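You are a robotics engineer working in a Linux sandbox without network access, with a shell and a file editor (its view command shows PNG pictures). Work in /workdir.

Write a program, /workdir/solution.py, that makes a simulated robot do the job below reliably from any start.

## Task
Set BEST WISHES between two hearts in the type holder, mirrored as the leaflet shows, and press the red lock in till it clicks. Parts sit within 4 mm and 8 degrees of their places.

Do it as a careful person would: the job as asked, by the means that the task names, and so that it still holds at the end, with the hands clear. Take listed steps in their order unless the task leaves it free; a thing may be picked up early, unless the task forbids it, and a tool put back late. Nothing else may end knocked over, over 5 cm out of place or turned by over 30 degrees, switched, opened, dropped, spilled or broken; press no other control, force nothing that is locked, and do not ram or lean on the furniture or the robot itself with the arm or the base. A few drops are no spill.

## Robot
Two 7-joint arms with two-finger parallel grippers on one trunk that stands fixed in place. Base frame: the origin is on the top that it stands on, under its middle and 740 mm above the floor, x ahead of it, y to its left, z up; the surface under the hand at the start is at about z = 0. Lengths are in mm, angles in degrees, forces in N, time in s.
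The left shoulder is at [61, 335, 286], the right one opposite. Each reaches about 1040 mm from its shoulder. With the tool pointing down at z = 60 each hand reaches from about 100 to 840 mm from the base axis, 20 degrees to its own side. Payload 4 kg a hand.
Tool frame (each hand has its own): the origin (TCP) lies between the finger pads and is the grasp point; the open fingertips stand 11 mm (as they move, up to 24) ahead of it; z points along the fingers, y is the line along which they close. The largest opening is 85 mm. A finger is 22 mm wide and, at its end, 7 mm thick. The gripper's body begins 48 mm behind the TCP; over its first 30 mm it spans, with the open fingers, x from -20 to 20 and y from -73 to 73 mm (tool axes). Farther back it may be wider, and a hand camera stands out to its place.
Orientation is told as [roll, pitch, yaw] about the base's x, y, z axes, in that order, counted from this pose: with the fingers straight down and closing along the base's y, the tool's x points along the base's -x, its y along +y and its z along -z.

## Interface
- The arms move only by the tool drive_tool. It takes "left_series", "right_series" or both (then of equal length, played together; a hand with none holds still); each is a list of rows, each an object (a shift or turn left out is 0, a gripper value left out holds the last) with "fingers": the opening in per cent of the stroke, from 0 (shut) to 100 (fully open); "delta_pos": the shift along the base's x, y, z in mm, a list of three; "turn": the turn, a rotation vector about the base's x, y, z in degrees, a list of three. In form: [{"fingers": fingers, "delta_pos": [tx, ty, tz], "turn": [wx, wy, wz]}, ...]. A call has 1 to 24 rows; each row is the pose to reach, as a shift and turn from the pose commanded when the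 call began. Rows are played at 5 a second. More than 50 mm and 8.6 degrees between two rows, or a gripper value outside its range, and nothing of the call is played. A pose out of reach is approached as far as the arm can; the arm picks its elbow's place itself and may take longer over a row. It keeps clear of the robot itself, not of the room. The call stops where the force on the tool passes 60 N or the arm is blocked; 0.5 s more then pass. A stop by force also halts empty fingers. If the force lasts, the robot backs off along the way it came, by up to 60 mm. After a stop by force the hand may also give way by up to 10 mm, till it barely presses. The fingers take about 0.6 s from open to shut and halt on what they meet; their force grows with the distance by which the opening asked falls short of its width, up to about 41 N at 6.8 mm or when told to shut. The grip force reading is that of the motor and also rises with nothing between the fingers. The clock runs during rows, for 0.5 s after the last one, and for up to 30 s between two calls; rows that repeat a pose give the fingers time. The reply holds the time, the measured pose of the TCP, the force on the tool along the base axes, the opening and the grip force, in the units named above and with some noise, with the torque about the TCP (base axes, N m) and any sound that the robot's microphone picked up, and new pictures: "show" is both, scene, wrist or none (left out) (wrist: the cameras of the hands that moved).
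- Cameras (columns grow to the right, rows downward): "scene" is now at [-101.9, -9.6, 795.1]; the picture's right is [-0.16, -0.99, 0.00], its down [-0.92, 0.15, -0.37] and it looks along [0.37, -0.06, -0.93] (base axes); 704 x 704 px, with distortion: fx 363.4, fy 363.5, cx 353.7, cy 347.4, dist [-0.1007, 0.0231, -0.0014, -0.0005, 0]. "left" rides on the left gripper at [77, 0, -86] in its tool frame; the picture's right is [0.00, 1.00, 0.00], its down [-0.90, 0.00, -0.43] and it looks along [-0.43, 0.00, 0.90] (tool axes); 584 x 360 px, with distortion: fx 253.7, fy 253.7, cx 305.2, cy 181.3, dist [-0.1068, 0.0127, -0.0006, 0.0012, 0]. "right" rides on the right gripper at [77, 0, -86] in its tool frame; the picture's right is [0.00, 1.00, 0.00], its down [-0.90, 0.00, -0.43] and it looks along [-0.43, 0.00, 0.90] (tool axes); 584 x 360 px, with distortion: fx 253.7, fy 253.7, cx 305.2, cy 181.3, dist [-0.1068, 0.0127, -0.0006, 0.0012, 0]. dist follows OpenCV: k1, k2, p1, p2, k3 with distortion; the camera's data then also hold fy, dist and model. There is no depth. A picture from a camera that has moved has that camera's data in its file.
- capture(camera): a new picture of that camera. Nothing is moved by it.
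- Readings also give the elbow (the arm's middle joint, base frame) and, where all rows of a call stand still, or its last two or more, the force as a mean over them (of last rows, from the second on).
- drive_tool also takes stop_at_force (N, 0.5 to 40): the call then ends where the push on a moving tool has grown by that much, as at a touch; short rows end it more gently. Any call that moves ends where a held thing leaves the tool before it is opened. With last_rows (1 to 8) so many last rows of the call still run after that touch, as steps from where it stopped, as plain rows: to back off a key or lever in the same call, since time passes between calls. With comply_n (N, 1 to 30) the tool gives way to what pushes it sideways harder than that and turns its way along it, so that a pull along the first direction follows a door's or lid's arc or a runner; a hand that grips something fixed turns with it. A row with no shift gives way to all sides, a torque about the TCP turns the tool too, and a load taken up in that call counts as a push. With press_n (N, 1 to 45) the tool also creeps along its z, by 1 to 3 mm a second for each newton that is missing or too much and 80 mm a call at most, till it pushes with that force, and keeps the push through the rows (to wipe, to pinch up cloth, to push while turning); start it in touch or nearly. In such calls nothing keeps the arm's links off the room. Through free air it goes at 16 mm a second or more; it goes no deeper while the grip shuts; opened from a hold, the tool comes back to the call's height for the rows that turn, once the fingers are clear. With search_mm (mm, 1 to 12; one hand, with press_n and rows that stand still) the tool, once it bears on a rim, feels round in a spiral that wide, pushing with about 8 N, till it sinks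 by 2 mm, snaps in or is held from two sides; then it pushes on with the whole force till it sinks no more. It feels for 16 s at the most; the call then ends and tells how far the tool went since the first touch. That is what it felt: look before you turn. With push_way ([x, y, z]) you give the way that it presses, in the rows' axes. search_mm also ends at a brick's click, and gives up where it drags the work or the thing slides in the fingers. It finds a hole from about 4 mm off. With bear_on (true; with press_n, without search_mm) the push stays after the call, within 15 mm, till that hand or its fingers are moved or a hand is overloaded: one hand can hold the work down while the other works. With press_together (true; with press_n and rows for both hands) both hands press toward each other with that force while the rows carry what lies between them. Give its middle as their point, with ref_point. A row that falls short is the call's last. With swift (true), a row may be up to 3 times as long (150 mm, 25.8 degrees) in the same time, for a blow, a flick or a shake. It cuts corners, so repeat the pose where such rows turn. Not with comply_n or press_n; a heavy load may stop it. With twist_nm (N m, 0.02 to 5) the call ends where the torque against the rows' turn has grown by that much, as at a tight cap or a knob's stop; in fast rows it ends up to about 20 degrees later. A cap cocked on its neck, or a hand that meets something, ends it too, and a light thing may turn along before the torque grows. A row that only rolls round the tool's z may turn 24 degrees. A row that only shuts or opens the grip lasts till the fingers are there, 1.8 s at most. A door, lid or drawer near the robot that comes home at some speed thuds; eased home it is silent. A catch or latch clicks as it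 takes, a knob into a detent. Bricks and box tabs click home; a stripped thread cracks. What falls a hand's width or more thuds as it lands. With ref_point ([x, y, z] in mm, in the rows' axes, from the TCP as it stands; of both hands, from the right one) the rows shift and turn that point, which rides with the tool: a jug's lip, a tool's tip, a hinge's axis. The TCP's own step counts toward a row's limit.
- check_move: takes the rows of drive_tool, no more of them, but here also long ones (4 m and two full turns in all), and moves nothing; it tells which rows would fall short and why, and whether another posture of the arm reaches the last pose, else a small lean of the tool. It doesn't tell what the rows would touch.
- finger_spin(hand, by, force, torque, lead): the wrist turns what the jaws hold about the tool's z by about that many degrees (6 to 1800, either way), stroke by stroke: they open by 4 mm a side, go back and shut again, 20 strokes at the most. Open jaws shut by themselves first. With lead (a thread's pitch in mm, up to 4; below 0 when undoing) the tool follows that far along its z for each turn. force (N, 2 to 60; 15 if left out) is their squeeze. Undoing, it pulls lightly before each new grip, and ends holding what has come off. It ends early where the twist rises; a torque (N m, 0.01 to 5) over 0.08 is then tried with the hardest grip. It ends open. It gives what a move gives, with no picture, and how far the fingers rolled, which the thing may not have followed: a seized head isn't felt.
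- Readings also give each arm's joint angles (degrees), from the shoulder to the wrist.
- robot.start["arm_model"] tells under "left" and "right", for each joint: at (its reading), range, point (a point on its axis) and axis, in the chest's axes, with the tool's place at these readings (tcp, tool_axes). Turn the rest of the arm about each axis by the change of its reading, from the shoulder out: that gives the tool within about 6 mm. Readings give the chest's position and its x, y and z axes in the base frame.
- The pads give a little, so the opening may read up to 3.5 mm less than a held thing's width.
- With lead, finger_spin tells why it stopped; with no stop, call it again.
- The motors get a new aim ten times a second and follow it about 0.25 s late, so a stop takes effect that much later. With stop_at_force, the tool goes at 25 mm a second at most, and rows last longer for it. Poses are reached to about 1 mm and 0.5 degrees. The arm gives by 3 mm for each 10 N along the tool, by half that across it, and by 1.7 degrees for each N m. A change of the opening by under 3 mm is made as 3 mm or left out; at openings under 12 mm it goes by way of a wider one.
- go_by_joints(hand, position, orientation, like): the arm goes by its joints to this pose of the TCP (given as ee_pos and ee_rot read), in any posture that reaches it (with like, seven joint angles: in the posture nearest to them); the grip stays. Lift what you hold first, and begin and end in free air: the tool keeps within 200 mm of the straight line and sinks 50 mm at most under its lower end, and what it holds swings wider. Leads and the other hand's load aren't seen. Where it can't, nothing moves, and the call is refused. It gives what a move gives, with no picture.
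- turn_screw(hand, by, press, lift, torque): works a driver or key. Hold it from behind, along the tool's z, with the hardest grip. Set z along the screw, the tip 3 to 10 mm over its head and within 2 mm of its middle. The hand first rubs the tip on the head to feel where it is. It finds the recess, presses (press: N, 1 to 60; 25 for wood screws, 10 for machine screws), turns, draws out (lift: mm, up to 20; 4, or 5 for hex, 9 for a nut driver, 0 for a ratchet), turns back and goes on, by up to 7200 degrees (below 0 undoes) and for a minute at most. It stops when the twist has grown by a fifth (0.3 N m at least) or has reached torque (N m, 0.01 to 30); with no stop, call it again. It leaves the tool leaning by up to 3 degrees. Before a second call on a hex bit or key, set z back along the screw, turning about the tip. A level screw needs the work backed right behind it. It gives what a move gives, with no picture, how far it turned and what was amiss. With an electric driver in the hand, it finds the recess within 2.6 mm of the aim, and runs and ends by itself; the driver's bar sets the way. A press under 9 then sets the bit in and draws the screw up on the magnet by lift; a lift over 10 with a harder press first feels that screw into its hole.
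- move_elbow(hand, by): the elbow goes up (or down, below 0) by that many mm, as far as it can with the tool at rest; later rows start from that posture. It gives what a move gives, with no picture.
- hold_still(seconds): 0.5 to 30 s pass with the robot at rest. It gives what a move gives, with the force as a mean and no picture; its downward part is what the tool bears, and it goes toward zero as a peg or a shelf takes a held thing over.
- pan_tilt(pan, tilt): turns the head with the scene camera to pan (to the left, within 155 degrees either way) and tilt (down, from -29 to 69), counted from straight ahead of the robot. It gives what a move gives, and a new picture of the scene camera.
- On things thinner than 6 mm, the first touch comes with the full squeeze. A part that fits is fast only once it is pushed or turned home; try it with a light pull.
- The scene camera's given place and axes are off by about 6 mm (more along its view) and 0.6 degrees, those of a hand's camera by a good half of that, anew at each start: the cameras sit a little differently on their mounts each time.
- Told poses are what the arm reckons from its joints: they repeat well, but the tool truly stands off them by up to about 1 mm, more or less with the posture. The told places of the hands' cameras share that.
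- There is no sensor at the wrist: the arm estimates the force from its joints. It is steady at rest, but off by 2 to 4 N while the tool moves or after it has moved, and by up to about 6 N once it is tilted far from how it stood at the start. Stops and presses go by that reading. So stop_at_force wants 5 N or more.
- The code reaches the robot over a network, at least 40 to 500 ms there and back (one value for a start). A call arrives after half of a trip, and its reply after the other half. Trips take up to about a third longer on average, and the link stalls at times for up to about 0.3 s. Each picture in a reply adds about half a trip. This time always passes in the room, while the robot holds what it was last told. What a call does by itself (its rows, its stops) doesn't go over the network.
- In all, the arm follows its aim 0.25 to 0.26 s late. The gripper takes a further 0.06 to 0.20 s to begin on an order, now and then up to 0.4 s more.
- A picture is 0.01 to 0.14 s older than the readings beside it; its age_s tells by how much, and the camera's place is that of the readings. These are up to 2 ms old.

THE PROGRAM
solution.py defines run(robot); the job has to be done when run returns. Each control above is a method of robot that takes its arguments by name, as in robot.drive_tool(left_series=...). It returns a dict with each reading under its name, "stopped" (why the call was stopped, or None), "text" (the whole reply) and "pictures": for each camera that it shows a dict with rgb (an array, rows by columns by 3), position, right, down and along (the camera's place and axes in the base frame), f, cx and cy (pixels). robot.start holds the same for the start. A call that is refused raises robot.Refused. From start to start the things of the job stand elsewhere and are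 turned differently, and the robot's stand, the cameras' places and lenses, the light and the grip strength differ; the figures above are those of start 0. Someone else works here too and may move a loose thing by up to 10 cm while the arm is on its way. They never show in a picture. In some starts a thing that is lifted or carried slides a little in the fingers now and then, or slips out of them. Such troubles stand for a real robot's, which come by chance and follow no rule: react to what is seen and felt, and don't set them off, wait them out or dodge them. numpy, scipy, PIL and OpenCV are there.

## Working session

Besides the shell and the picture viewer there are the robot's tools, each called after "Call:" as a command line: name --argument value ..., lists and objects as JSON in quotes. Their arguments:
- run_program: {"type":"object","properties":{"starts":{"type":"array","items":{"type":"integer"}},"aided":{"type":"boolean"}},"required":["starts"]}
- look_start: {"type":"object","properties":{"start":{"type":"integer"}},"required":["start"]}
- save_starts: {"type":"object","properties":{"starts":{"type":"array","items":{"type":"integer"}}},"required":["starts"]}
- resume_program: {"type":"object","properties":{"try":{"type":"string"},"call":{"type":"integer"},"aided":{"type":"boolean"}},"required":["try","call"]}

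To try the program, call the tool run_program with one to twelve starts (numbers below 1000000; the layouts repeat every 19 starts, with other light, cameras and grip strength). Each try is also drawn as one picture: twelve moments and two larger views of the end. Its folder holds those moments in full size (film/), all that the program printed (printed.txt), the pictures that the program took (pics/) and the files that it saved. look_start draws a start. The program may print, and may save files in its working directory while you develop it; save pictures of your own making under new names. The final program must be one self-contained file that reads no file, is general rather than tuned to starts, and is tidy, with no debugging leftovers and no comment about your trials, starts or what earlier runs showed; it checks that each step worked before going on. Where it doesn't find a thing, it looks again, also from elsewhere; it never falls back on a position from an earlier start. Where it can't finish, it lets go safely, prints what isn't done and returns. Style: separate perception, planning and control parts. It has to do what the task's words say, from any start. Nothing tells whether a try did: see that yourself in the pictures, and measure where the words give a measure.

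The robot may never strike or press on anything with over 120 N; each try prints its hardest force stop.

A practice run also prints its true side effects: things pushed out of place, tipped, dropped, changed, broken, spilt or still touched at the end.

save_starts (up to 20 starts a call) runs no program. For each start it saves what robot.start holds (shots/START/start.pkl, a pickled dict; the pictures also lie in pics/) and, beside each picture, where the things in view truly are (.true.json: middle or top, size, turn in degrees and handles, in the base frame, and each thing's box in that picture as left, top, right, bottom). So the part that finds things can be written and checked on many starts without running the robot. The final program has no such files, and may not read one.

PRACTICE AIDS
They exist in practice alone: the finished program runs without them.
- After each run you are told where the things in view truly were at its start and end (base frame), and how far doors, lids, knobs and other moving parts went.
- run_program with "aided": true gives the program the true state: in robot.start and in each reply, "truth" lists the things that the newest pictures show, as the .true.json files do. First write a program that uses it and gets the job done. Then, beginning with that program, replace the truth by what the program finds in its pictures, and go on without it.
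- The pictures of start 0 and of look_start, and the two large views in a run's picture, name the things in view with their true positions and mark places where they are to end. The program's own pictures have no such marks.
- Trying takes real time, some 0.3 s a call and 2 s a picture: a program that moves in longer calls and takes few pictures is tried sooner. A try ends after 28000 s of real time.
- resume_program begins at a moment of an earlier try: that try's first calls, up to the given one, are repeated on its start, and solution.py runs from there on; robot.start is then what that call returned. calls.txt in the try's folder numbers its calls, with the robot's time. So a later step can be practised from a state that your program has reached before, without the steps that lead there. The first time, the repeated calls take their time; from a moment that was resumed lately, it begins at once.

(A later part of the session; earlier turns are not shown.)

```bash
cd /workdir && sed -n 1,420p src/b_perception.py
```

```text
# ======================================================================================
# Perception
# ======================================================================================

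SURE, LIKELY = 0.9, 0.8     # the correlations from which a shape counts as found, and as seen again
TABLE_CHROMA = (0.12, 0.01)
ON_PLANE = (0, 1, 5)        # the freedoms of a thing that rests on something: x, y and yaw


def camera_pose(picture):
    u, _, vt = np.linalg.svd(np.array([picture[k] for k in ("right", "down", "along")], float).T)
    pose = shift(*picture["position"])
    pose[:3, :3] = u @ vt
    return pose


class View:
    """A picture with its camera. mount is how the camera truly sits against its told pose."""

    def __init__(self, picture, mount=None):
        self.told = camera_pose(picture)
        self.pose = self.told if mount is None else self.told @ mount
        self.focal = np.array([picture["f"], picture.get("fy", picture["f"])])
        self.middle = np.array([picture["cx"], picture["cy"]])
        self.dist = picture.get("dist", np.zeros(5))
        self.rgb = np.asarray(picture["rgb"], np.float32)
        red, green, blue = cv2.split(self.rgb)
        self.gold, self.shine, self.burnt = green - blue, green - 0.4 * blue, red > 250
        self.chroma = np.dstack([red - green, green - blue]) / (red + green + blue + 40)[..., None]
        self.clear = np.zeros(self.gold.shape, np.uint8)
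        self.clear[3:-3, 3:-3] = 1

    def project(self, points):
        local = (np.asarray(points, float) - self.pose[:3, 3]) @ self.pose[:3, :3]
        depth = np.maximum(local[..., 2], 0.4 * np.hypot(local[..., 0], local[..., 1]) + 1e-6)
        x, y = local[..., 0] / depth, local[..., 1] / depth
        k1, k2, p1, p2, k3 = self.dist
        r2 = x * x + y * y
        gain = 1 + r2 * (k1 + r2 * (k2 + r2 * k3))
        bent = np.stack([x * gain + 2 * p1 * x * y + p2 * (r2 + 2 * x * x),
                         y * gain + p1 * (r2 + 2 * y * y) + 2 * p2 * x * y], -1)
        return bent * self.focal + self.middle

    def point_at(self, pixel, height):
        """The point at this height that a pixel shows."""
        bent = ((pixel - self.middle) / self.focal).reshape(1, 1, 2)
        ray = self.pose[:3, :3] @ np.append(cv2.undistortPoints(bent, np.eye(3), np.array(self.dist)), 1)
        return self.pose[:3, 3] + ray * (height - self.pose[2, 3]) / min(ray[2], -0.01)

    def cover(self, blocks, margin):
        """The pixels that blocks cover, with a margin of some pixels."""
        covered = np.zeros_like(self.clear)
        for body in blocks:
            points = apply(body, lattice(*[np.linspace(-1, 1, 5)] * 3))
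            hull = cv2.convexHull(np.round(self.project(points)).astype(np.int32))
            cv2.fillConvexPoly(covered, hull, 1)
            cv2.polylines(covered, [hull], True, 1, 2 * margin + 1)
        return covered > 0

    def without(self, blocks):
        """This view, with what the blocks hide marked as not to be used."""
        view = copy(self)
        view.clear = self.clear * ~self.cover(blocks, 2)
        return view

    def shows(self, points):
        return sample(self.clear, self.project(points)[None], cv2.INTER_NEAREST)[0] > 0


def sample(image, pixels, how=cv2.INTER_LINEAR):
    return cv2.remap(image, pixels.astype(np.float32), None, how, borderMode=cv2.BORDER_REPLICATE)


def sample_finely(image, pixels):
    return map_coordinates(image, [pixels[..., 1], pixels[..., 0]], float, order=1, mode="nearest")


def standardised(values):
    centred = values.ravel() - values.mean()
    return centred / (np.linalg.norm(centred) + 1e-9)


def varied(pose, freedoms, values):
    six = np.zeros(6)
    six[list(freedoms)] = values[:len(freedoms)]
    return pose @ twist(six)


# ---- coarse search -------------------------------------------------------------------

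def search(view, image, templates, centre, reach, step, yaws, least):
    """Look for level patterns in the plane through centre.

    Gives (score, name, pose) of each match that correlates by least or more, the best first.
    """
    grid = plane_grid(reach, reach, step)
    pixels_per_step = step * view.focal[0] / (view.pose[2, 3] - centre[2])
    image = cv2.GaussianBlur(image, (0, 0), 0.4 * pixels_per_step)
    matches = []
    for yaw in yaws:
        frame = level(*centre, yaw)
        top_view = sample(image, view.project(apply(frame, grid)))
        for name, template in templates.items():
            scores = cv2.matchTemplate(top_view, template, cv2.TM_CCOEFF_NORMED)
            peaks = (scores >= least) & (scores < 0.999) & (scores == cv2.dilate(scores, np.ones((9, 9))))
            for row, column in zip(*np.nonzero(peaks)):
                point = grid[row + template.shape[0] // 2, column + template.shape[1] // 2]
                matches.append((float(scores[row, column]), name, frame @ shift(*point)))
    matches.sort(key=lambda match: -match[0])
    return [match for match in matches if view.shows([match[2][:3, 3]])[0]]


def painted(half_x, half_y, step, patches):
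    """A template of chroma: coloured rectangles on the table's pink."""
    grid = plane_grid(half_x, half_y, step)
    template = np.tile(np.float32(TABLE_CHROMA), grid.shape[:2] + (1,))
    for rectangle, chroma in patches:
        cover = expit(-outside_rectangle(rectangle, grid) / (0.4 * step))[..., None]
        template += cover * (np.float32(chroma) - template)
    return template


def spot_holder(view, near, reach, count=0):
    """The rough pose of the holder with count pieces in it, or None."""
    line = (SLOT[1] - sum(WIDTH[kind] for kind in LINE[:count]), SLOT[1], -13, 13)
    template = painted(128, 38, 2.5, [(HOLDER_TOP, (-0.01, -0.02)), (LABEL, (0.06, 0.17)),
                                      (RED_MARK, (0.35, 0.0)), (line, (0.07, 0.09))])
    matches = search(view, view.chroma, {"holder": template}, (*near, RIM_Z), reach, 2.5,
                     range(0, 360, 3), 0.6)
    return matches[0][2] @ shift(z=-RIM_Z) if matches else None


def spot_cases(view, near, reach, step=4.0, yaws=range(-180, 0, 4)):
    """The poses of the type cases, good to about a step."""
    template = painted(137, 95, step, [(CASE, (0.14, 0.12)), (FELT, (-0.06, 0.04))])
    muted = np.minimum(view.chroma, np.float32([0.15, 0.1]))
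    muted[view.burnt, 0] = TABLE_CHROMA[0]
    cases = []
    for _, _, pose in search(view, muted, {"case": template}, (*near, FELT_Z + 2), reach, step, yaws, 0.7):
        if all(distance(pose, case) > 130 for case in cases):
            cases.append(pose @ shift(z=-pose[2, 3]))
    return cases[:2]


def spot_leaflet(view, near, reach):
    """The rough pose of the middle of the leaflet's foot, with y to its back, or None."""
    sheet = (-LEAFLET_HALF_WIDTH, LEAFLET_HALF_WIDTH, 0, 100)
    template = painted(LEAFLET_HALF_WIDTH + 70, 45, 4, [(sheet, (0.04, 0.06))])
    matches = search(view, view.chroma, {"leaflet": template}, (*near, 0), reach, 4,
                     range(-150, -29, 2), 0.55)
    return matches[0][2] if matches else None


# ---- the holder's edges --------------------------------------------------------------

@lru_cache(None)
def holder_edges():
    """Points on the edges of the holder's top, their directions, their outward normals and
    the way in which the colour changes outward."""
    rows = []
    for (x0, x1, y0, y1), colour, ends_only in (
            (HOLDER_TOP, (1, -1, 0), False), (LABEL, (-0.5, -0.5, 1), False),
            (RED_MARK, (-1, 1, 0), False), (SLOT, (0.33, 0.33, 0.33), True)):
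        for y in np.arange(y0 + 1.5, y1 - 1, 1.0):
            rows += [[(x, y, RIM_Z), (0, 1, 0), (out, 0, 0), colour] for x, out in ((x0, -1), (x1, 1))]
        for x in () if ends_only else np.arange(x0 + 1.5, x1 - 1, 1.5):
            rows += [[(x, y, RIM_Z), (1, 0, 0), (0, out, 0), colour] for y, out in ((y0, -1), (y1, 1))]
    return np.array(rows, float).transpose(1, 0, 2)


class EdgeMatch:
    """Where a view shows the holder's edges, within reach pixels of where a pose puts them."""

    def __init__(self, view, pose, reach):
        edges = holder_edges()
        points, directions, outward, colours = edges[:, view.shows(apply(pose, edges[0]))]
        self.view, self.expected = view, len(points)
        self.points, self.pixels, self.normals = points, np.zeros((0, 2)), np.zeros((0, 2))
        if not self.expected:
            return
        pixels = view.project(apply(pose, points))
        normals = (view.project(apply(pose, points + 0.1 * directions)) - pixels)[:, ::-1] * (1, -1)
        eye = apply(inverse(pose), view.pose[:3, 3])
        wall_shows = (((eye - points) * outward).sum(1) > 10) & (outside_rectangle(HOLDER_TOP, points) > -0.1)
        colours = np.where(wall_shows[:, None], (0.2, -0.5, -0.5), colours)
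        outward = view.project(apply(pose, points + 0.1 * outward)) - pixels
        normals *= (np.sign((normals * outward).sum(1)) / np.linalg.norm(normals, axis=1))[:, None]
        steps = np.arange(-reach - 1, reach + 1.01, 0.25)
        strips = sample(view.rgb, pixels[:, None] + steps[:, None] * normals[:, None], cv2.INTER_CUBIC)
        rise = ((strips[:, 8:] - strips[:, :-8]) * colours[:, None]).sum(2)
        peak = rise[:, 1:-1].argmax(1) + 1
        before, top, after = (rise[np.arange(len(peak)), peak + k] for k in (-1, 0, 1))
        found = (top > 10) & (top > before) & (top > after)
        offsets = steps[peak + 4] + 0.125 * (before - after) / np.minimum(before - 2 * top + after, -1e-6)
        self.points, self.normals = points[found], normals[found]
        self.pixels = (pixels + offsets[:, None] * normals)[found]

    def errors(self, pose):
        return ((self.view.project(apply(pose, self.points)) - self.pixels) * self.normals).sum(1)

    def confirms(self, pose):
        """Whether most edges lie where the pose puts them, enough to fix it along the slot too."""
        good = np.abs(self.errors(pose)) < 1.0
        fixing = good & (np.abs(self.errors(pose @ shift(x=5))) > 1.5)
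        return good.sum() > max(50, 0.55 * self.expected) and fixing.sum() >= 7


def fit_holder(view, guess, reaches=(6, 3, 2)):
    """The holder's exact pose near a guess, or None if its edges are not there."""
    pose = guess
    for reach in reaches:
        match = EdgeMatch(view, pose, reach)
        fit = least_squares(lambda v: np.r_[match.errors(varied(pose, ON_PLANE, v)), 0.02 * v],
                            np.zeros(3), loss="soft_l1", f_scale=0.3)
        pose = varied(pose, ON_PLANE, fit.x)
    return pose if match.confirms(pose) else None


def fit_mount(views, guess):
    """Find how a hand's camera truly sits from several views of the resting holder.

    Gives the mount and the holder's pose, or None if the views do not agree.
    """
    def errors(values):
        for view in views:
            view.pose = view.told @ twist(values[3:])
        holder = varied(guess, ON_PLANE, values)
        return np.concatenate([match.errors(holder) for match in matches]
                              + [values[3:6] * 0.05, values[6:] * 0.5])

    values = np.zeros(9)
    for reach in (16, 10, 6, 3, 2):
        matches = [EdgeMatch(view, varied(guess, ON_PLANE, values), reach) for view in views]
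        values = least_squares(errors, values, loss="soft_l1", f_scale=0.3).x
        errors(values)
    holder = varied(guess, ON_PLANE, values)
    return (twist(values[3:]), holder) if all(match.confirms(holder) for match in matches) else None


# ---- the pieces ----------------------------------------------------------------------

@lru_cache(None)
def top_pattern(kind, step):
    """Points of a piece's top and how far each lies outside the part that stands out in colour."""
    if kind in (SPACE, LOCK):
        x, y = (WIDTH[kind] / 2, BODY_DEPTH / 2) if kind == SPACE else (CAP_WIDTH / 2, CAP_DEPTH / 2)
        grid = plane_grid(x + 3, y + 3, step)
        return grid, outside_rectangle((-x, x, -y, y), grid)
    grid = plane_grid(WIDTH[kind] / 2, BODY_DEPTH / 2 - 1, step)
    return grid, outside_relief(kind, grid)


def top_image(view, kind):
    """The picture's channel in which the top of such a piece stands out."""
    return {SPACE: view.gold, LOCK: view.chroma[..., 0]}.get(kind, view.shine)


def fit_top(view, kind, pose, freedoms):
    """Fit the flat pattern of a piece's top to a view. Gives its pose and its correlation."""
    (points, outside), image = top_pattern(kind, 0.4), top_image(view, kind)
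    glare = np.quantile(sample_finely(image, view.project(apply(pose, points))), 0.88)

    def errors(values):
        pixels = view.project(apply(varied(pose, freedoms, values), points))
        seen = np.minimum(sample_finely(image, pixels), glare)
        model = expit((values[-2] - outside) / (0.35 * np.exp(values[-1])))
        return np.r_[standardised(seen) - standardised(model), 0.003 * values[:-2],
                     0.2 * values[-2], 0.05 * values[-1]]

    fit = least_squares(errors, np.zeros(len(freedoms) + 2), max_nfev=30, ftol=1e-4)
    return varied(pose, freedoms, fit.x), 1 - fit.cost


@lru_cache(None)
def cap_points():
    """Points on the rounded corners of the lock's cap."""
    x, y = CAP_WIDTH / 2 - CAP_RADIUS, CAP_DEPTH / 2 - CAP_RADIUS
    ways = lattice((0, 0.5, 1), (0, 0.5, 1), (0, 0.5, 1))[1:]
    ways *= CAP_RADIUS / np.linalg.norm(ways, axis=1)[:, None]
    centres = lattice((-x, x), (-y, y), (CAP_FOOT + CAP_RADIUS, LOCK_HEIGHT - CAP_RADIUS))
    return np.concatenate([c + ways * s for c, s in zip(centres, lattice((-1, 1), (-1, 1), (-1, 1)))])


def outside_hull(corners, pixels):
    """How far pixels lie outside the convex hull of corners; below 0 inside it."""
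    hull = corners[cv2.convexHull(corners.astype(np.float32), returnPoints=False)[:, 0]]
    normals = (np.roll(hull, -1, 0) - hull)[:, ::-1] * (1, -1)
    normals /= np.linalg.norm(normals, axis=1)[:, None] + 1e-12
    return (pixels @ normals.T - (hull * normals).sum(1)).max(-1)


def pixels_around(corners, margin):
    """The pixels within a margin of the outline of corners."""
    low, high = np.floor(corners.min(0) - margin), np.ceil(corners.max(0) + margin)
    pixels = np.mgrid[low[0]:high[0] + 1, low[1]:high[1] + 1].reshape(2, -1).T
    return pixels[np.abs(outside_hull(corners, pixels)) < margin]


def fit_cap(view, pose, freedoms):
    """Fit the outline of the lock's red cap to a view. Gives the lock's pose and the correlation."""
    def errors(values):
        outline = view.project(apply(varied(pose, freedoms, values), cap_points()))
        return np.r_[seen - standardised(expit(-outside_hull(outline, pixels) / 0.6)), 0.003 * values]

    for _ in range(2):
        pixels = pixels_around(view.project(apply(pose, cap_points())), 7)
        seen = standardised(np.clip(sample_finely(top_image(view, LOCK), pixels), 0.16, 0.3))
        fit = least_squares(errors, np.zeros(len(freedoms)), max_nfev=20, ftol=1e-4)
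        pose = varied(pose, freedoms, fit.x)
    return pose, 1 - fit.cost


def fit_piece(view, kind, guess):
    """An upright piece near a guess, on the same level."""
    freedoms = ON_PLANE[:2] if kind == ROUND else ON_PLANE
    if kind == LOCK:
        return Piece(kind, *fit_cap(view, guess, freedoms))
    top = shift(z=height_of(kind))
    pose, score = fit_top(view, kind, guess @ top, freedoms)
    return Piece(kind, pose @ inverse(top), score)


def find_pieces(view, kinds, centre, reach, least=SURE):
    """The pieces of these kinds that stand upright on the level of centre, within reach of it."""
    fitted = []
    for height in {height_of(kind) for kind in kinds}:
        templates = {kind: expit(-top_pattern(kind, 0.8)[1] / 0.5).astype(np.float32)
                     for kind in kinds if height_of(kind) == height}
        image = top_image(view, next(iter(templates))).copy()
        tried = {kind: [] for kind in templates}
        for _, kind, pose in search(view, image, templates, np.add(centre, (0, 0, height)), reach + 14,
                                    0.8, range(0, 360, 10), 0.7):
            period = 180 if kind in TWO_WAY else 360
            if len(tried[kind]) < 10 and not any(
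                    distance(pose, other) < 6 and abs(wrap(yaw_of(pose) - yaw_of(other), period)) < 35
                    for other in tried[kind]):
                tried[kind].append(pose)
                fitted.append(fit_piece(view, kind, pose @ shift(z=-height)))
    pieces = []
    for piece in sorted(fitted, key=lambda piece: -piece.score):
        if piece.score >= least and all(distance(piece.pose, other.pose) > 9 for other in pieces):
            pieces.append(replace(piece, read=True))
    return pieces


def squared_to(frame, piece):
    """A piece that looks the same turned round, taken to be turned as little from a frame as can be."""
    period = {LOCK: 90 if piece.upright else 180, ROUND: 2}.get(piece.kind, 180 if piece.kind in TWO_WAY else 360)
    poses = [piece.pose @ turn(z=yaw) for yaw in range(0, 360, period)]
    return replace(piece, pose=max(poses, key=lambda pose: np.sum(pose[:3, :3] * frame[:3, :3])))


def is_unmoved(piece, former):
    return (piece.kind == former.kind and former.read and distance(piece.pose, former.pose) < 3
            and angle(squared_to(former.pose, piece).pose, former.pose) < 8)


def stands_in_place(view, piece):
    seen = fit_piece(view, piece.kind, piece.pose)
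    return seen.score >= 0.7 and distance(seen.pose, piece.pose) < 3.5 and angle(seen.pose, piece.pose) < 8


# ---- pieces that have fallen ---------------------------------------------------------

def tints(view):
    """How much yellower and how much redder than the table each pixel is."""
    red, green, blue = cv2.split(cv2.GaussianBlur(view.rgb, (0, 0), 0.8))
    yellowness, redness = (green - blue) / (green + blue + 10), (red - green) / (red + green + 10)
    table = (redness > 0.08) & (yellowness < 0.1) & (green > 50)
    if table.sum() < 500:
        return yellowness - 0.02, redness - 0.15
    return yellowness - np.median(yellowness[table]), redness - np.median(redness[table])


def odd_spots(view, known):
    """Places where the view shows brass or red that none of the known blocks accounts for."""
    yellowness, redness = tints(view)
    unexplained = (view.clear > 0) & ~view.cover(known["pieces"], 3) & ~view.cover(known["marks"], 3)
    odd = unexplained & ((yellowness > np.where(view.cover(known["wood"], 5), 0.28, 0.13)) | (redness > 0.15))
    odd = cv2.morphologyEx(odd.astype(np.uint8), cv2.MORPH_CLOSE, np.ones((3, 3)))
    odd = cv2.morphologyEx(odd, cv2.MORPH_OPEN, np.ones((3, 3)))
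    _, _, stats, middles = cv2.connectedComponentsWithStats(odd)
    return [view.point_at(middle, 15) for middle, area in zip(middles[1:], stats[1:, cv2.CC_STAT_AREA])
            if 35 < area < 4000]


def blend_weights(points):
    """The weights that make points of the unit cube from its corners."""
    return np.prod(1 + points[..., None, :] * CUBE, -1).reshape(-1, 8).astype(np.float32) / 8


SPREAD = np.linspace(-0.8, 0.8, 5)
ON_FACES = blend_weights(np.array([np.roll(lattice([1], SPREAD, SPREAD), k, 1) for k in range(3)]))
ON_EDGES = blend_weights(np.array([np.roll(lattice(SPREAD, [y], [z]), k, 1)
                                   for k in range(3) for y, z in ((1, 1), (1, -1), (-1, 1))]))


class BoxEvidence:
    """What one view has to say for boxes of brass, steel or red plastic."""

    def __init__(self, view, known):
        self.view = view
        yellowness, redness = tints(view)
        telling = (view.clear > 0) & ~view.cover(known["pieces"], 1)
        plain = telling & ~view.cover(known["marks"], 1)
        tone = np.log(cv2.GaussianBlur(view.rgb, (0, 0), 1.0) + 8)
        self.slopes = [cv2.Sobel(tone, cv2.CV_32F, *way, scale=1 / 8) for way in ((1, 0), (0, 1))]
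        self.telling = telling.astype(np.float32)
        brass = np.clip((yellowness - 0.2) / 0.08, -1, 1)
        red = np.clip((redness - 0.1) / 0.06, -1, 1)
        lettered = (np.interp(yellowness, (0.02, 0.12, 0.21, 0.31), (0, 1, 1, -1))
                    + np.clip(np.hypot(*self.slopes)[..., 1] / 0.05 - 1, -1, 1))
        looks = {"brass": brass, "red": red, "lettered": lettered, "steel": -np.maximum(brass, red).clip(0)}
        self.maps = {look: (likeness * plain).astype(np.float32) for look, likeness in looks.items()}

    def support(self, blocks, sides, top):
        """For each block, the evidence for it and the most that there could be, in pixels."""
        eye = np.linalg.solve(blocks, np.broadcast_to(self.view.pose[:, 3:], (len(blocks), 4, 1)))[:, :3, 0]
        corners = (CUBE * np.sign(eye)[:, None]) @ blocks[:, :3, :3].swapaxes(1, 2) + blocks[:, None, :3, 3]
        corners = self.view.project(corners).astype(np.float32)
```

```bash
cd /workdir && sed -n 420,511p src/b_perception.py; cat src/c_planning.py
```

```text
        corners = self.view.project(corners).astype(np.float32)
        facing = np.abs(eye) > 1

        pixels = ON_FACES @ corners
        values = sample(self.maps[sides], pixels).reshape(-1, 3, 25)
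        values[:, 2] = np.where(eye[:, 2:] > 0, sample(self.maps[top], pixels[:, 50:]), values[:, 2])
        pixels = pixels.reshape(-1, 3, 25, 2)
        u, v = pixels[:, :, 4] - pixels[:, :, 0], pixels[:, :, 20] - pixels[:, :, 0]
        areas = np.abs(u[..., 0] * v[..., 1] - u[..., 1] * v[..., 0]) / 0.64 * facing

        pixels = ON_EDGES @ corners
        spans = pixels[:, 4::5] - pixels[:, ::5]
        along = np.repeat(unit(spans), 5, 1)
        slope = sample(self.slopes[0], pixels) * along[..., 1:] - sample(self.slopes[1], pixels) * along[..., :1]
        slope = np.linalg.norm(slope, axis=-1)
        sharp = ((slope / (slope + 0.1) - 0.35) * sample(self.telling, pixels)).reshape(-1, 9, 5).mean(2)
        first, second = np.roll(facing, -1, 1), np.roll(facing, -2, 1)
        lengths = 20 * np.linalg.norm(spans, axis=-1) * np.stack([first | second, first, second], -1).reshape(-1, 9)
        return np.array([(areas * values.mean(2)).sum(1) + (lengths * sharp).sum(1),
                         areas.sum(1) * (sides != "steel") + 0.4 * lengths.sum(1)])


def parts_of(kind):
    """A piece's blocks around the middle of its body, with the looks of their sides and tops."""
    def part(width, depth, foot, top):
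        return shift(z=-BODY_HEIGHT / 2) @ block(-width / 2, width / 2, -depth / 2, depth / 2, foot, top)

    if kind == LOCK:
        return [(part(WIDTH[kind], BODY_DEPTH, 0, CAP_FOOT + 1), "steel", "steel"),
                (part(CAP_WIDTH - 1, CAP_DEPTH - 1, CAP_FOOT + 1, LOCK_HEIGHT), "red", "red")]
    if kind == SPACE:
        return [(part(WIDTH[kind], BODY_DEPTH, 0, BODY_HEIGHT), "brass", "brass")]
    return [(part(WIDTH[kind], BODY_DEPTH, 0, BODY_HEIGHT + 0.6), "brass", "lettered")]


def fit_fallen(evidence, kind, near):
    """Fit a piece, lying any way near a point, to several views: from each of a cube's 24 turns,
    try poses at random around the best so far, ever more closely."""
    def support(poses):
        return sum(view.support(poses @ part, sides, top) for view in evidence for part, sides, top in parts_of(kind))

    random = np.random.default_rng(0)
    best = np.array([level(*near, yaw) @ axes for yaw in (0, 45) for axes in CUBE_TURNS])
    for scale, keep in zip(np.geomspace(8, 0.12, 30), np.linspace(54, -10, 30)):
        count = max(60, 400 // len(best))
        tried = np.repeat(best, count, 0)
        noise = random.normal(size=(len(tried), 6)) * scale * (1, 1, 0.8, 2, 2, 4)
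        noise[:, 3:5] *= random.random((len(tried), 1)) < (0.2 if scale > 5 else 0.7)
        noise[::count] = 0
        tried[:, :3, 3] += noise[:, :3]
        tried[:, :3, :3] = Rotation.from_rotvec(noise[:, 3:], degrees=True).as_matrix() @ tried[:, :3, :3]
        tried[1:25] = best[0] @ np.array(CUBE_TURNS)
        scores = support(tried)[0].reshape(len(best), count)
        best = tried.reshape(len(best), count, 4, 4)[np.arange(len(best)), scores.argmax(1)]
        best = best[np.argsort(-scores.max(1))[:max(round(keep), 2)]]
    found, most = support(best[:1])[:, 0]
    return found, Piece(kind, best[0] @ shift(z=-BODY_HEIGHT / 2), found / most)


def settled(piece, supports):
    """A piece that lies nearly flat, laid flat on the block under it."""
    axis = max(piece.pose[:3, :3].T, key=lambda axis: abs(axis[2]))
    lean = np.degrees(np.cross(axis, (0, 0, np.sign(axis[2]))))
    if np.linalg.norm(lean) > 6:
        return piece
    flat = replace(piece, pose=shift(*piece.middle) @ turn(*lean) @ shift(*-piece.middle) @ piece.pose)
    steps = [apply(support, CUBE)[:, 2].max() - flat.lowest
             for support in supports if gap_between([flat.body], [support]) < 3]
    step = min((step for step in steps if abs(step) < 3.5), key=abs, default=0)
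    return replace(flat, pose=shift(z=step) @ flat.pose)


def find_fallen(views, kinds, near, known, supports):
    """The piece that lies near a point, or None. The first view is from above.

    It is taken for the one of kinds whose size fits best, unless its top can be read.
    """
    evidence = [BoxEvidence(view, known) for view in views]
    _, piece = max((fit_fallen(evidence, kind, near) for kind in kinds), key=lambda fit: fit[0])
    if piece.score < (0.2 if piece.kind == LOCK else 0.45):
        return None
    piece = settled(piece, supports)
    if piece.kind == SPACE:
        piece = max(map(piece.look_alike, range(4)), key=lambda twin: twin.pose[2, 2])
    if not piece.upright:
        return piece
    kinds = [kind for kind in WIDTH if height_of(kind) == height_of(piece.kind)]
    read = [other for other in find_pieces(views[0], kinds, piece.pose[:3, 3], 6, LIKELY)
            if distance(other.pose, piece.pose) < 4]
    return squared_to(piece.pose, read[0]) if read else piece



# ======================================================================================
# Planning
# ======================================================================================

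SIDES = {"left": 1, "right": -1}
UPPER_ARM, FOREARM, HAND_LENGTH = 421.0, 314.0, 310.0
LEAST_REACH, MOST_REACH = 250.0, 715.0      # from the shoulder to the wrist
GRIP_DEPTH = 9.5            # how far the pads reach down a piece's body
CLEAR_Z = 45.0              # a carried piece's foot passes over all others at this height
TIP_IN = 10.0               # how far a piece leans as its foot enters the slot
DRAG = 22.0                 # how far a piece is dragged to make room for the fingers
TIP_UP_PITCH = -27.0        # how the tool leans to take a fallen piece that it turns by 90 degrees


# ---- what is where -------------------------------------------------------------------

def place_of(index):
    """A piece's place in the holder's frame: the type runs on from one end, the lock is at the other."""
    kind = LINE[index]
    edge = SLOT[0] + 1 + WIDTH[LOCK] if kind == LOCK else SLOT[1] - sum(WIDTH[other] for other in LINE[:index])
    return shift(edge - WIDTH[kind] / 2, 0, FLOOR_Z)


def lies_on(piece, other):
    return piece.middle[2] > other.middle[2] + 5 and gap_between([piece.body], [other.body]) < 4


@dataclass
class World:
    """What is known of the things: stock holds the loose pieces, count tells how many are set."""
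    posts: list = field(default_factory=list)
    holder: np.ndarray = None
    leaflet: np.ndarray = None
    cases: list = field(default_factory=list)
    stock: list = field(default_factory=list)
    count: int = 0
    locked: bool = False

    def line(self):
        return [Piece(LINE[index], self.holder @ place_of(index), read=True) for index in range(self.count)]

    def missing(self):
        """The kinds of the pieces that are neither set nor found."""
        return Counter(LINE[self.count:] + SPARES) - Counter(piece.kind for piece in self.stock)

    def tall_blocks(self):
        return self.posts + ([] if self.leaflet is None else [self.leaflet @ LEAFLET_BLOCK])

    def without(self, piece):
        return replace(self, stock=[other for other in self.stock if other is not piece])

    def blocks(self):
        """Everything on the table."""
        pieces = [piece.body for piece in self.stock + self.line()]
        trays = [self.holder @ HOLDER_BLOCKS] + [case @ CASE_BLOCKS for case in self.cases]
        return np.concatenate([self.tall_blocks() + pieces] + trays)

    def coloured_blocks(self):
        """The known things that look like brass or red, by how like a piece they look."""
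        marks = [self.holder @ block(*mark, RIM_Z, RIM_Z + 0.5) for mark in (LABEL, RED_MARK)]
        marks += [] if self.leaflet is None else [self.leaflet @ LEAFLET_SHEET]
        wood = [self.holder @ HOLDER_BLOCKS[-1]] + [case @ wall for case in self.cases for wall in CASE_BLOCKS[1:]]
        return {"pieces": [piece.body for piece in self.stock + self.line()], "marks": marks, "wood": wood}

    def on_holder(self):
        """The loose pieces that lie on the holder or against it, the highest first."""
        room = [self.holder @ block(*HOLDER_TOP, RIM_Z - 5, 80)]
        return sorted((piece for piece in self.stock if gap_between([piece.body], room) < 0),
                      key=lambda piece: -piece.middle[2])

    def neighbours(self, piece, within):
        """The loose pieces near a piece, the nearest first."""
        gaps = {other: gap_between([piece.body], [other.body]) for other in self.without(piece).stock}
        return sorted((other for other in gaps if gaps[other] < within), key=gaps.get)

    def is_covered(self, piece):
        return any(lies_on(other, piece) for other in self.stock)

    def is_in_case(self, piece):
        return abs(piece.lowest - FELT_Z) < 1 and any(
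            outside_rectangle(FELT, apply(inverse(case), piece.middle)) < 0 for case in self.cases)

    def clear_height(self):
        return max([CLEAR_Z] + [2 * piece.middle[2] - piece.lowest + 3 for piece in self.stock])

    def take_in(self, piece):
        """Add a piece to the stock if it is missing, or if another was only taken for it. Tells whether."""
        missing = self.missing()
        doubtful = [other for other in self.stock if other.kind == piece.kind and not other.read]
        if missing and doubtful and not missing[piece.kind]:
            doubtful[0].kind = min(missing, key=lambda kind: abs(WIDTH[kind] - WIDTH[piece.kind]))
        if self.missing()[piece.kind]:
            self.stock.append(piece)
        return piece in self.stock

    def work_area(self, step, margin):
        """Points of the table between the things, or within a margin around them."""
        things = [post[:2, 3] for post in self.tall_blocks()]
        things += [point[:2] for case in self.cases for point in apply(case @ CASE_BLOCKS[0], CUBE)]
        things += [self.holder[:2, 3]]
        points = lattice(range(160, 620, step), range(-520, 521, step), [0])
        return points[outside_hull(np.array(things), points[:, :2]) < margin]

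    def free_spots(self):
        """Bare places of the table between the things, with room for the fingers."""
        spots, blocks = self.work_area(20, 0), self.blocks()
        room = np.array([gap_between([shift(*spot)], blocks) for spot in spots])
        return spots[room >= min(45, np.sort(room)[-12])]


# ---- the arms' reach -----------------------------------------------------------------

class Reach:
    """A simple model of an arm with its elbow up, to choose among poses of the tool."""

    def __init__(self, side, shoulder):
        self.sign, self.shoulder = SIDES[side], shoulder

    def span(self, tool):
        return apply(tool, (0, 0, -HAND_LENGTH)) - self.shoulder

    def slack_yaw(self, tool):
        x, y, _ = self.span(tool)
        return self.sign * 175 + math.degrees(math.atan2(y, x))

    def unwound_yaw(self, tool):
        """The tool's yaw with as many whole turns as leave the wrist least wound."""
        return self.slack_yaw(tool) + wrap(yaw_of(tool) - self.slack_yaw(tool))

    def strain(self, *tools):
        """How near the worst of these poses takes a joint to its limit: 1 at the limit."""
        shares = []
        for tool in tools:
            span = self.span(tool)
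            length = np.linalg.norm(span)
            across = unit(np.cross((0, 0, 1), span))
            cosine = min((FOREARM ** 2 + length ** 2 - UPPER_ARM ** 2) / (2 * FOREARM * length), 1)
            forearm = (cosine * span - math.sqrt(max(1 - cosine ** 2, 0)) * np.cross(span, across)) / length
            hinge = unit(np.cross(forearm, tool[:3, 2]))
            winding = abs(wrap(yaw_of(tool) - self.slack_yaw(tool)))
            shares.append(((2 * length - LEAST_REACH - MOST_REACH) / (MOST_REACH - LEAST_REACH)) ** 4)
            if tool[2, 2] > -0.55:      # for a hand that is nearly level, the elbow swings out
                shares.append(winding / 150)
            else:
                shares += [abs(angle_about(forearm, across, hinge)) / 125,
                           abs(angle_about(hinge, forearm, tool[:3, 2])) / 110,
                           abs(angle_about(tool[:3, 2], hinge, -tool[:3, 1])) / 160, winding / 165]
        return max(shares)

    def eased_out(self, tool):
        """The pose, shifted away from the shoulder if the arm cannot fold far enough for it."""
        x, y, z = self.span(tool)
        lack = math.sqrt(max((LEAST_REACH + 1) ** 2 - z * z, 0)) - math.hypot(x, y)
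        return shift(*max(lack, 0) * unit((x, y))) @ tool

    def route(self, start, yaw, end, obstacles, pace):
        """Poses from start to end, bowed back and up as far as it takes to pass tall obstacles."""
        ways = []
        for bow in ((0, 0, 0), (-60, 0, 20), (60, 0, 20), (-120, 0, 60), (120, 0, 60)):
            way = eased_way(start, end, self.unwound_yaw(end) - yaw, pace, bow)
            way = [self.eased_out(pose) for pose in way[:-1]] + [end]
            gaps = [gap_between(pose @ hand_blocks(STROKE_OF_JAWS), obstacles) for pose in way]
            if min(gaps) >= min(15, gaps[0], gaps[-1]):
                return way
            ways.append((min(gaps), way))
        return max(ways, key=lambda entry: entry[0])[1]


def eased_way(start, end, yaw_change, pace, bow=(0, 0, 0)):
    """Poses from start to end, eased at both ends, at most pace mm apart.

    The way bows upward by as much as the fingers swing down while the tool changes its lean.
    """
    lean = turn_between(turn(z=yaw_change) @ start, end)
    bow = np.add(bow, (0, 0, 45 * (1 - math.cos(math.radians(np.linalg.norm(lean)) / 2))))
    length = distance(start, end) + 2 * np.linalg.norm(bow)
    steps = max(2, math.ceil(1.5 * max(length / pace, math.hypot(yaw_change, *lean) / 8.3)))
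    poses = []
    for t in np.arange(1, steps + 1) / steps:
        share = t * t * (3 - 2 * t)
        pose = turn(z=(share - 1) * yaw_change) @ turn(*(share * lean)) @ turn(z=yaw_change) @ start
        pose[:3, 3] = start[:3, 3] + share * (end[:3, 3] - start[:3, 3] + 4 * (1 - share) * bow)
        poses.append(pose)
    return poses


def in_steps(start, poses, pace):
    """The poses, with more between those that lie over pace mm or a row's turn apart."""
    steps = []
    for a, b in zip([start, *poses], poses):
        count = max(1, math.ceil(max(distance(a, b) / pace, angle(a, b) / 8.5)))
        for share in np.arange(1, count + 1) / count:
            pose = turn(*share * turn_between(a, b)) @ a
            pose[:3, 3] = a[:3, 3] + share * (b[:3, 3] - a[:3, 3])
            steps.append(pose)
    return steps


# ---- looking -------------------------------------------------------------------------

def looking_at(point, yaw, pitch, sight):
    """The tool's pose that has a point at sight in the tool's own frame."""
    return level(*point, yaw) @ turn(y=pitch) @ POINT_DOWN @ shift(*-np.array(sight, float))


def overviews(point, yaws):
    """Poses from which the camera sees about a case's area around a point."""
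    return [looking_at((*point[:2], 0), yaw, 0, (38, 0, 140)) for yaw in yaws]


def close_views(point, yaw):
    """Poses from which the camera sees a point closely from above."""
    return [looking_at(point, yaw + off, 0, (38, 0, 70)) for off in (0, 25, -25)]


def side_views(point, yaw):
    """Poses from which the camera sees a point closely and aslant, the better first."""
    return [looking_at(point, yaw + off, pitch, sight) for off in (0, 20, -20, 35, -35)
            for pitch, sight in ((-25, (20, 0, 48)), (-12, (-15, 0, 55)), (0, (-45, 0, 50)))]


def calibration_views(holder):
    return [holder @ level(x, y, z, yaw) @ POINT_DOWN
            for x, y, z, yaw in ((0, 30, 110, 90), (-40, 0, 75, 0), (40, 0, 75, 180), (0, -35, 80, -90))]


# ---- gripping and carrying -----------------------------------------------------------

@dataclass(eq=False)
class Grip:
    """A way to take a piece: the tool's pose, the width between the pads and the opening before."""
    tool: np.ndarray
    span: float
    opening: float
    rise: float
    rough: bool             # whether the pads may meet edges, so that the piece turns as they shut

    @property
    def above(self):
        """The pose from which the fingers slide down along the gripped faces."""
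        closing = self.tool[:3, 1]
        up = np.array([0, 0, 1]) - closing[2] * closing
        return shift(*up / up[2] * self.rise) @ self.tool


def fitted_grip(piece, tool, span, blocks):
    """The grip at this pose with the widest opening that there is room for, or None."""
    rise = max(CLEAR_Z - piece.lowest, 28)
    rough = np.abs(tool[:3, 1] @ piece.pose[:3, :3]).max() < 0.999
    gaps = {play: gap_between(tool @ hand_blocks(round(span + play)), [TABLE_BLOCK, *blocks]) for play in (15, 9, 5)}
    for play, gap in gaps.items():
        if gap >= np.clip(gaps[5] - 0.1, 0.4, play / 8):
            return Grip(tool, span, span + play, rise, rough)
    return None


def setting_hold(kind, way):
    """The tool's pose in the frame of a piece that is to be set, turned by way (0 or 180).

    The pads are wider than a piece, so they end just short of the face that meets its neighbour.
    """
    return level(WIDTH[kind] / 2 - 1.0 - PAD_HALF_WIDTH, 0, BODY_HEIGHT - GRIP_DEPTH + TIP_AHEAD,
                 way) @ POINT_DOWN


class Entry:
    """The poses of a piece, in the holder's frame, on its way into the slot.

    The slot has less play than the arm, so the piece leans: its foot comes down on one rim with
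    its lower edge in the slot, that edge goes over to the wall, and the piece rights itself.
    """

    def __init__(self, index, side):
        self.side, self.place = side, place_of(index)
        place_x, half = self.place[0, 3], WIDTH[LINE[index]] / 2
        self.x = max(place_x - 5, SLOT[0] + half + 2.5)
        self.high, self.low = (shift(min(self.x, place_x - 2.5), 0, z) for z in (CLEAR_Z, RIM_Z + 7))
        self.on_rim = self.on_edge(4.0, (2 * SLOT[3] - 4.0) * math.tan(math.radians(TIP_IN)), TIP_IN)

    def on_edge(self, from_wall, depth, lean):
        return (shift(self.x, self.side * (SLOT[3] - from_wall), RIM_Z - depth) @ turn(x=-self.side * lean)
                @ shift(y=-self.side * BODY_DEPTH / 2))

    def to_rim(self):
        return [shift(z=z) @ self.on_rim for z in (9, 9, 7, 5, 4, 3, 2, 1, 0, -1, -2, -3, -4, -4, -4)]

    def from_rim(self):
        righting = ((4.0, 1.8, 1), (2.6, 1.8, 1), (1.3, 1.8, 1), (0, 2, 1), (-0.2, 2, 0.65),
                    (-0.3, 2, 0.3), (-0.3, 2.5, 0))
        return ([self.on_edge(from_wall, depth, share * TIP_IN) for from_wall, depth, share in righting]
                + [shift(self.x, 0, FLOOR_Z + z) for z in (3, 1.5)]
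                + [shift((self.x + self.place[0, 3]) / 2, 0, FLOOR_Z + 1.5)]
                + [shift(z=z) @ self.place for z in (1.5, 1.5, -0.3)])


def ways_to_set(reaches, world, piece):
    """(strain, reach, grip, side of the slot) for each way to take a piece straight to its place,
    the easiest first."""
    ways = []
    for way in (0, 180) if piece.upright else ():
        hold = setting_hold(piece.kind, way)
        grip = fitted_grip(piece, piece.pose @ hold, BODY_DEPTH, world.without(piece).blocks())
        for reach, side in itertools.product(reaches, (1, -1)) if grip else ():
            entry = Entry(world.count, side)
            ends = [world.holder @ pose @ hold for pose in (entry.place, entry.on_rim)]
            ways.append((reach.strain(grip.tool, *ends), reach, grip, side))
    return sorted((way for way in ways if way[0] < 1), key=lambda way: way[0])


def ways_to_press(reaches, lock):
    """(reach, pose of the tool) for each way to set the shut fingers on the lock, the easiest first."""
    tops = [lock.pose @ level(0, 0, LOCK_HEIGHT + TIP_AHEAD, yaw) @ POINT_DOWN for yaw in (0, 90, 180, 270)]
    return sorted(itertools.product(reaches, tops), key=lambda way: way[0].strain(way[1]))


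def pinched_area(hold, half_x, half_z):
    """How much of a face the pad covers."""
    face = lattice(np.arange(0.5 - half_x, half_x), [0], np.arange(0.5 - half_z, half_z))
    x, _, z = apply(inverse(hold), face).T
    return np.sum((np.abs(x) < PAD_HALF_WIDTH) & (z < TIP_AHEAD))


def holds_on(piece, tips):
    """The ways to hold a piece however it lies, the better first: if tips, to give it a quarter
    turn toward upright, else to put it down flat.

    Each is (the tool's pose, the width between the pads, the piece's pose on the spot where it ends).
    """
    centre = shift(z=height_of(piece.kind) / 2)
    holds = []
    for axes in CUBE_TURNS:
        frame = piece.pose @ centre @ axes
        if frame[2, 2] < 0.57:
            continue
        half_x, half_y, half_z = np.abs(axes[:3, :3]).T @ np.diag(body_of(piece.kind))[:3]
        if tips:
            styles = [(TIP_UP_PITCH, half_x - 2.2 - PAD_HALF_WIDTH * math.cos(math.radians(TIP_UP_PITCH)))]
            rest = shift(z=half_x) @ turn(y=90) @ inverse(centre @ axes)
        else:
            styles = itertools.product((0, 15, -15, 30, -30, 45), (0, 7, -7, 13, -13))
            rest = shift(z=half_z) @ inverse(centre @ axes)
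        if tips and rest[2, 2] < axes[2, 2] + 0.5:
            continue
        for (pitch, x), over_foot in itertools.product(styles, (2.2, 6.5, 10)):
            z = over_foot - half_z + PAD_HALF_WIDTH * abs(math.sin(math.radians(pitch)))
            hold = shift(x, 0, z) @ turn(y=pitch) @ shift(z=TIP_AHEAD) @ POINT_DOWN
            area = pinched_area(hold, half_x, half_z)
            if area >= 30:
                effort = (abs(pitch) + 3 * abs(x) + 3 * abs(over_foot - 4) + 3 * max(80 - area, 0)
                          - 60 * frame[2, 2] - 100 * rest[2, 2])
                holds.append((effort, frame @ hold, 2 * half_y, turn(z=-yaw_of(rest)) @ rest))
    return [hold[1:] for hold in sorted(holds, key=lambda hold: hold[0])]


def rough_holds_on(piece):
    """The ways to pinch a piece from straight above, by faces or edges, the deepest first."""
    axes = sorted(piece.pose[:3, :3].T, key=lambda axis: abs(axis[2]))[:2]
    headings = {round(math.degrees(math.atan2(axis[1], axis[0]))) % 90 for axis in axes}
    holds = []
    for heading, quarter in itertools.product(headings, range(0, 360, 90)):
        frame = level(*piece.middle, heading + quarter)
        half_x, half_y, half_z = apply(inverse(frame) @ piece.body, CUBE).max(0)
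        rest = shift(z=half_z) @ inverse(frame) @ piece.pose
        for x, depth in itertools.product((0, 4, -4, 8, -8, 12, -12), np.arange(2, 2 * half_z - 1, 0.8)):
            if abs(x) < half_x + 4:
                holds.append((abs(x) / 4 - depth, frame @ shift(x, 0, half_z - depth + TIP_AHEAD) @ POINT_DOWN,
                              2 * half_y, rest))
    return [hold[1:] for hold in sorted(holds, key=lambda hold: hold[0])]


def is_handy(reaches, world, piece):
    """Whether an arm can set a piece from where it is, or turn it up if it lies."""
    if piece.upright:
        return piece.kind in SPARES or any(way[0] < 0.85 for way in ways_to_set(reaches, world, piece))
    return any(reach.strain(tool) < 0.8 and fitted_grip(piece, tool, span + 10, world.blocks())
               for tool, span, _ in holds_on(piece, tips=True) for reach in reaches)


def ways_to_shift(reaches, world, piece, home=None):
    """Yield (reach, grip, goal) for ways to take a piece to its home, or else to a free spot where
    it is handier. A fallen piece is given a quarter turn toward upright where that can be done."""
    spots = sorted(world.free_spots(), key=lambda spot: np.linalg.norm(spot - piece.pose[:3, 3]))
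    goals = [[level(*spot, yaw) for yaw in range(0, 360, 30)] for spot in spots] if home is None else [[home]]
    rest_of_world = world.without(piece)
    blocks = rest_of_world.blocks()
    holds = holds_on(piece, tips=False) + holds_on(piece, tips=True)
    for tool, span, rest in sorted(holds, key=lambda hold: -round(hold[2][2, 2])) + rough_holds_on(piece):
        hold = rest @ inverse(piece.pose) @ tool
        for reach in sorted(reaches, key=lambda reach: reach.strain(tool)):
            grip = reach.strain(tool) < 1 and fitted_grip(piece, tool, span, blocks)
            for choices in goals if grip else ():
                goal = min(choices, key=lambda goal: reach.strain(goal @ hold))
                if (reach.strain(goal @ hold) < (0.8 if home is None else 1)
                        and gap_between(goal @ hold @ hand_blocks(round(span + 10)), blocks) > 1
                        and (grip.rough or is_handy(reaches, rest_of_world, Piece(piece.kind, goal @ rest)))):
                    yield reach, grip, goal @ rest
                    goals.sort(key=lambda choices: distance(choices[0], goal) < 60)
                    break


def ways_to_drag(reaches, world, piece):
    """(reach, start, end) for ways in which the shut fingers can drag a piece by its top, away
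    from the others: the poses of the tool, the best first."""
    others = world.without(piece)
    blocks, bodies = others.blocks(), [other.body for other in others.stock + others.line()]
    corners = apply(piece.body, CUBE)
    top = corners[corners[:, 2] > corners[:, 2].max() - 2].mean(0)
    ways = []
    for heading in yaw_of(world.holder) + np.arange(0, 360, 45):
        along = turn(z=heading)[:3, 0]
        path = [shift(*along * DRAG * share) @ piece.body @ np.diag([0.7, 0.7, 0.7, 1]) for share in (0.3, 0.6, 1)]
        if gap_between(path, blocks) < 0:
            continue
        for reach, ahead, yaw in itertools.product(reaches, (0, 4, 8), range(0, 360, 90)):
            tool = level(*top + along * ahead + (0, 0, TIP_AHEAD), heading + yaw) @ POINT_DOWN
            if reach.strain(tool) < 0.9 and gap_between(tool @ hand_blocks(0), blocks) > 0.4:
                ways.append((reach.strain(tool) - gap_between(path[-1:], bodies), reach, tool,
                             shift(*along * DRAG) @ tool))
    return [way[1:] for way in sorted(ways, key=lambda way: way[0])]
```

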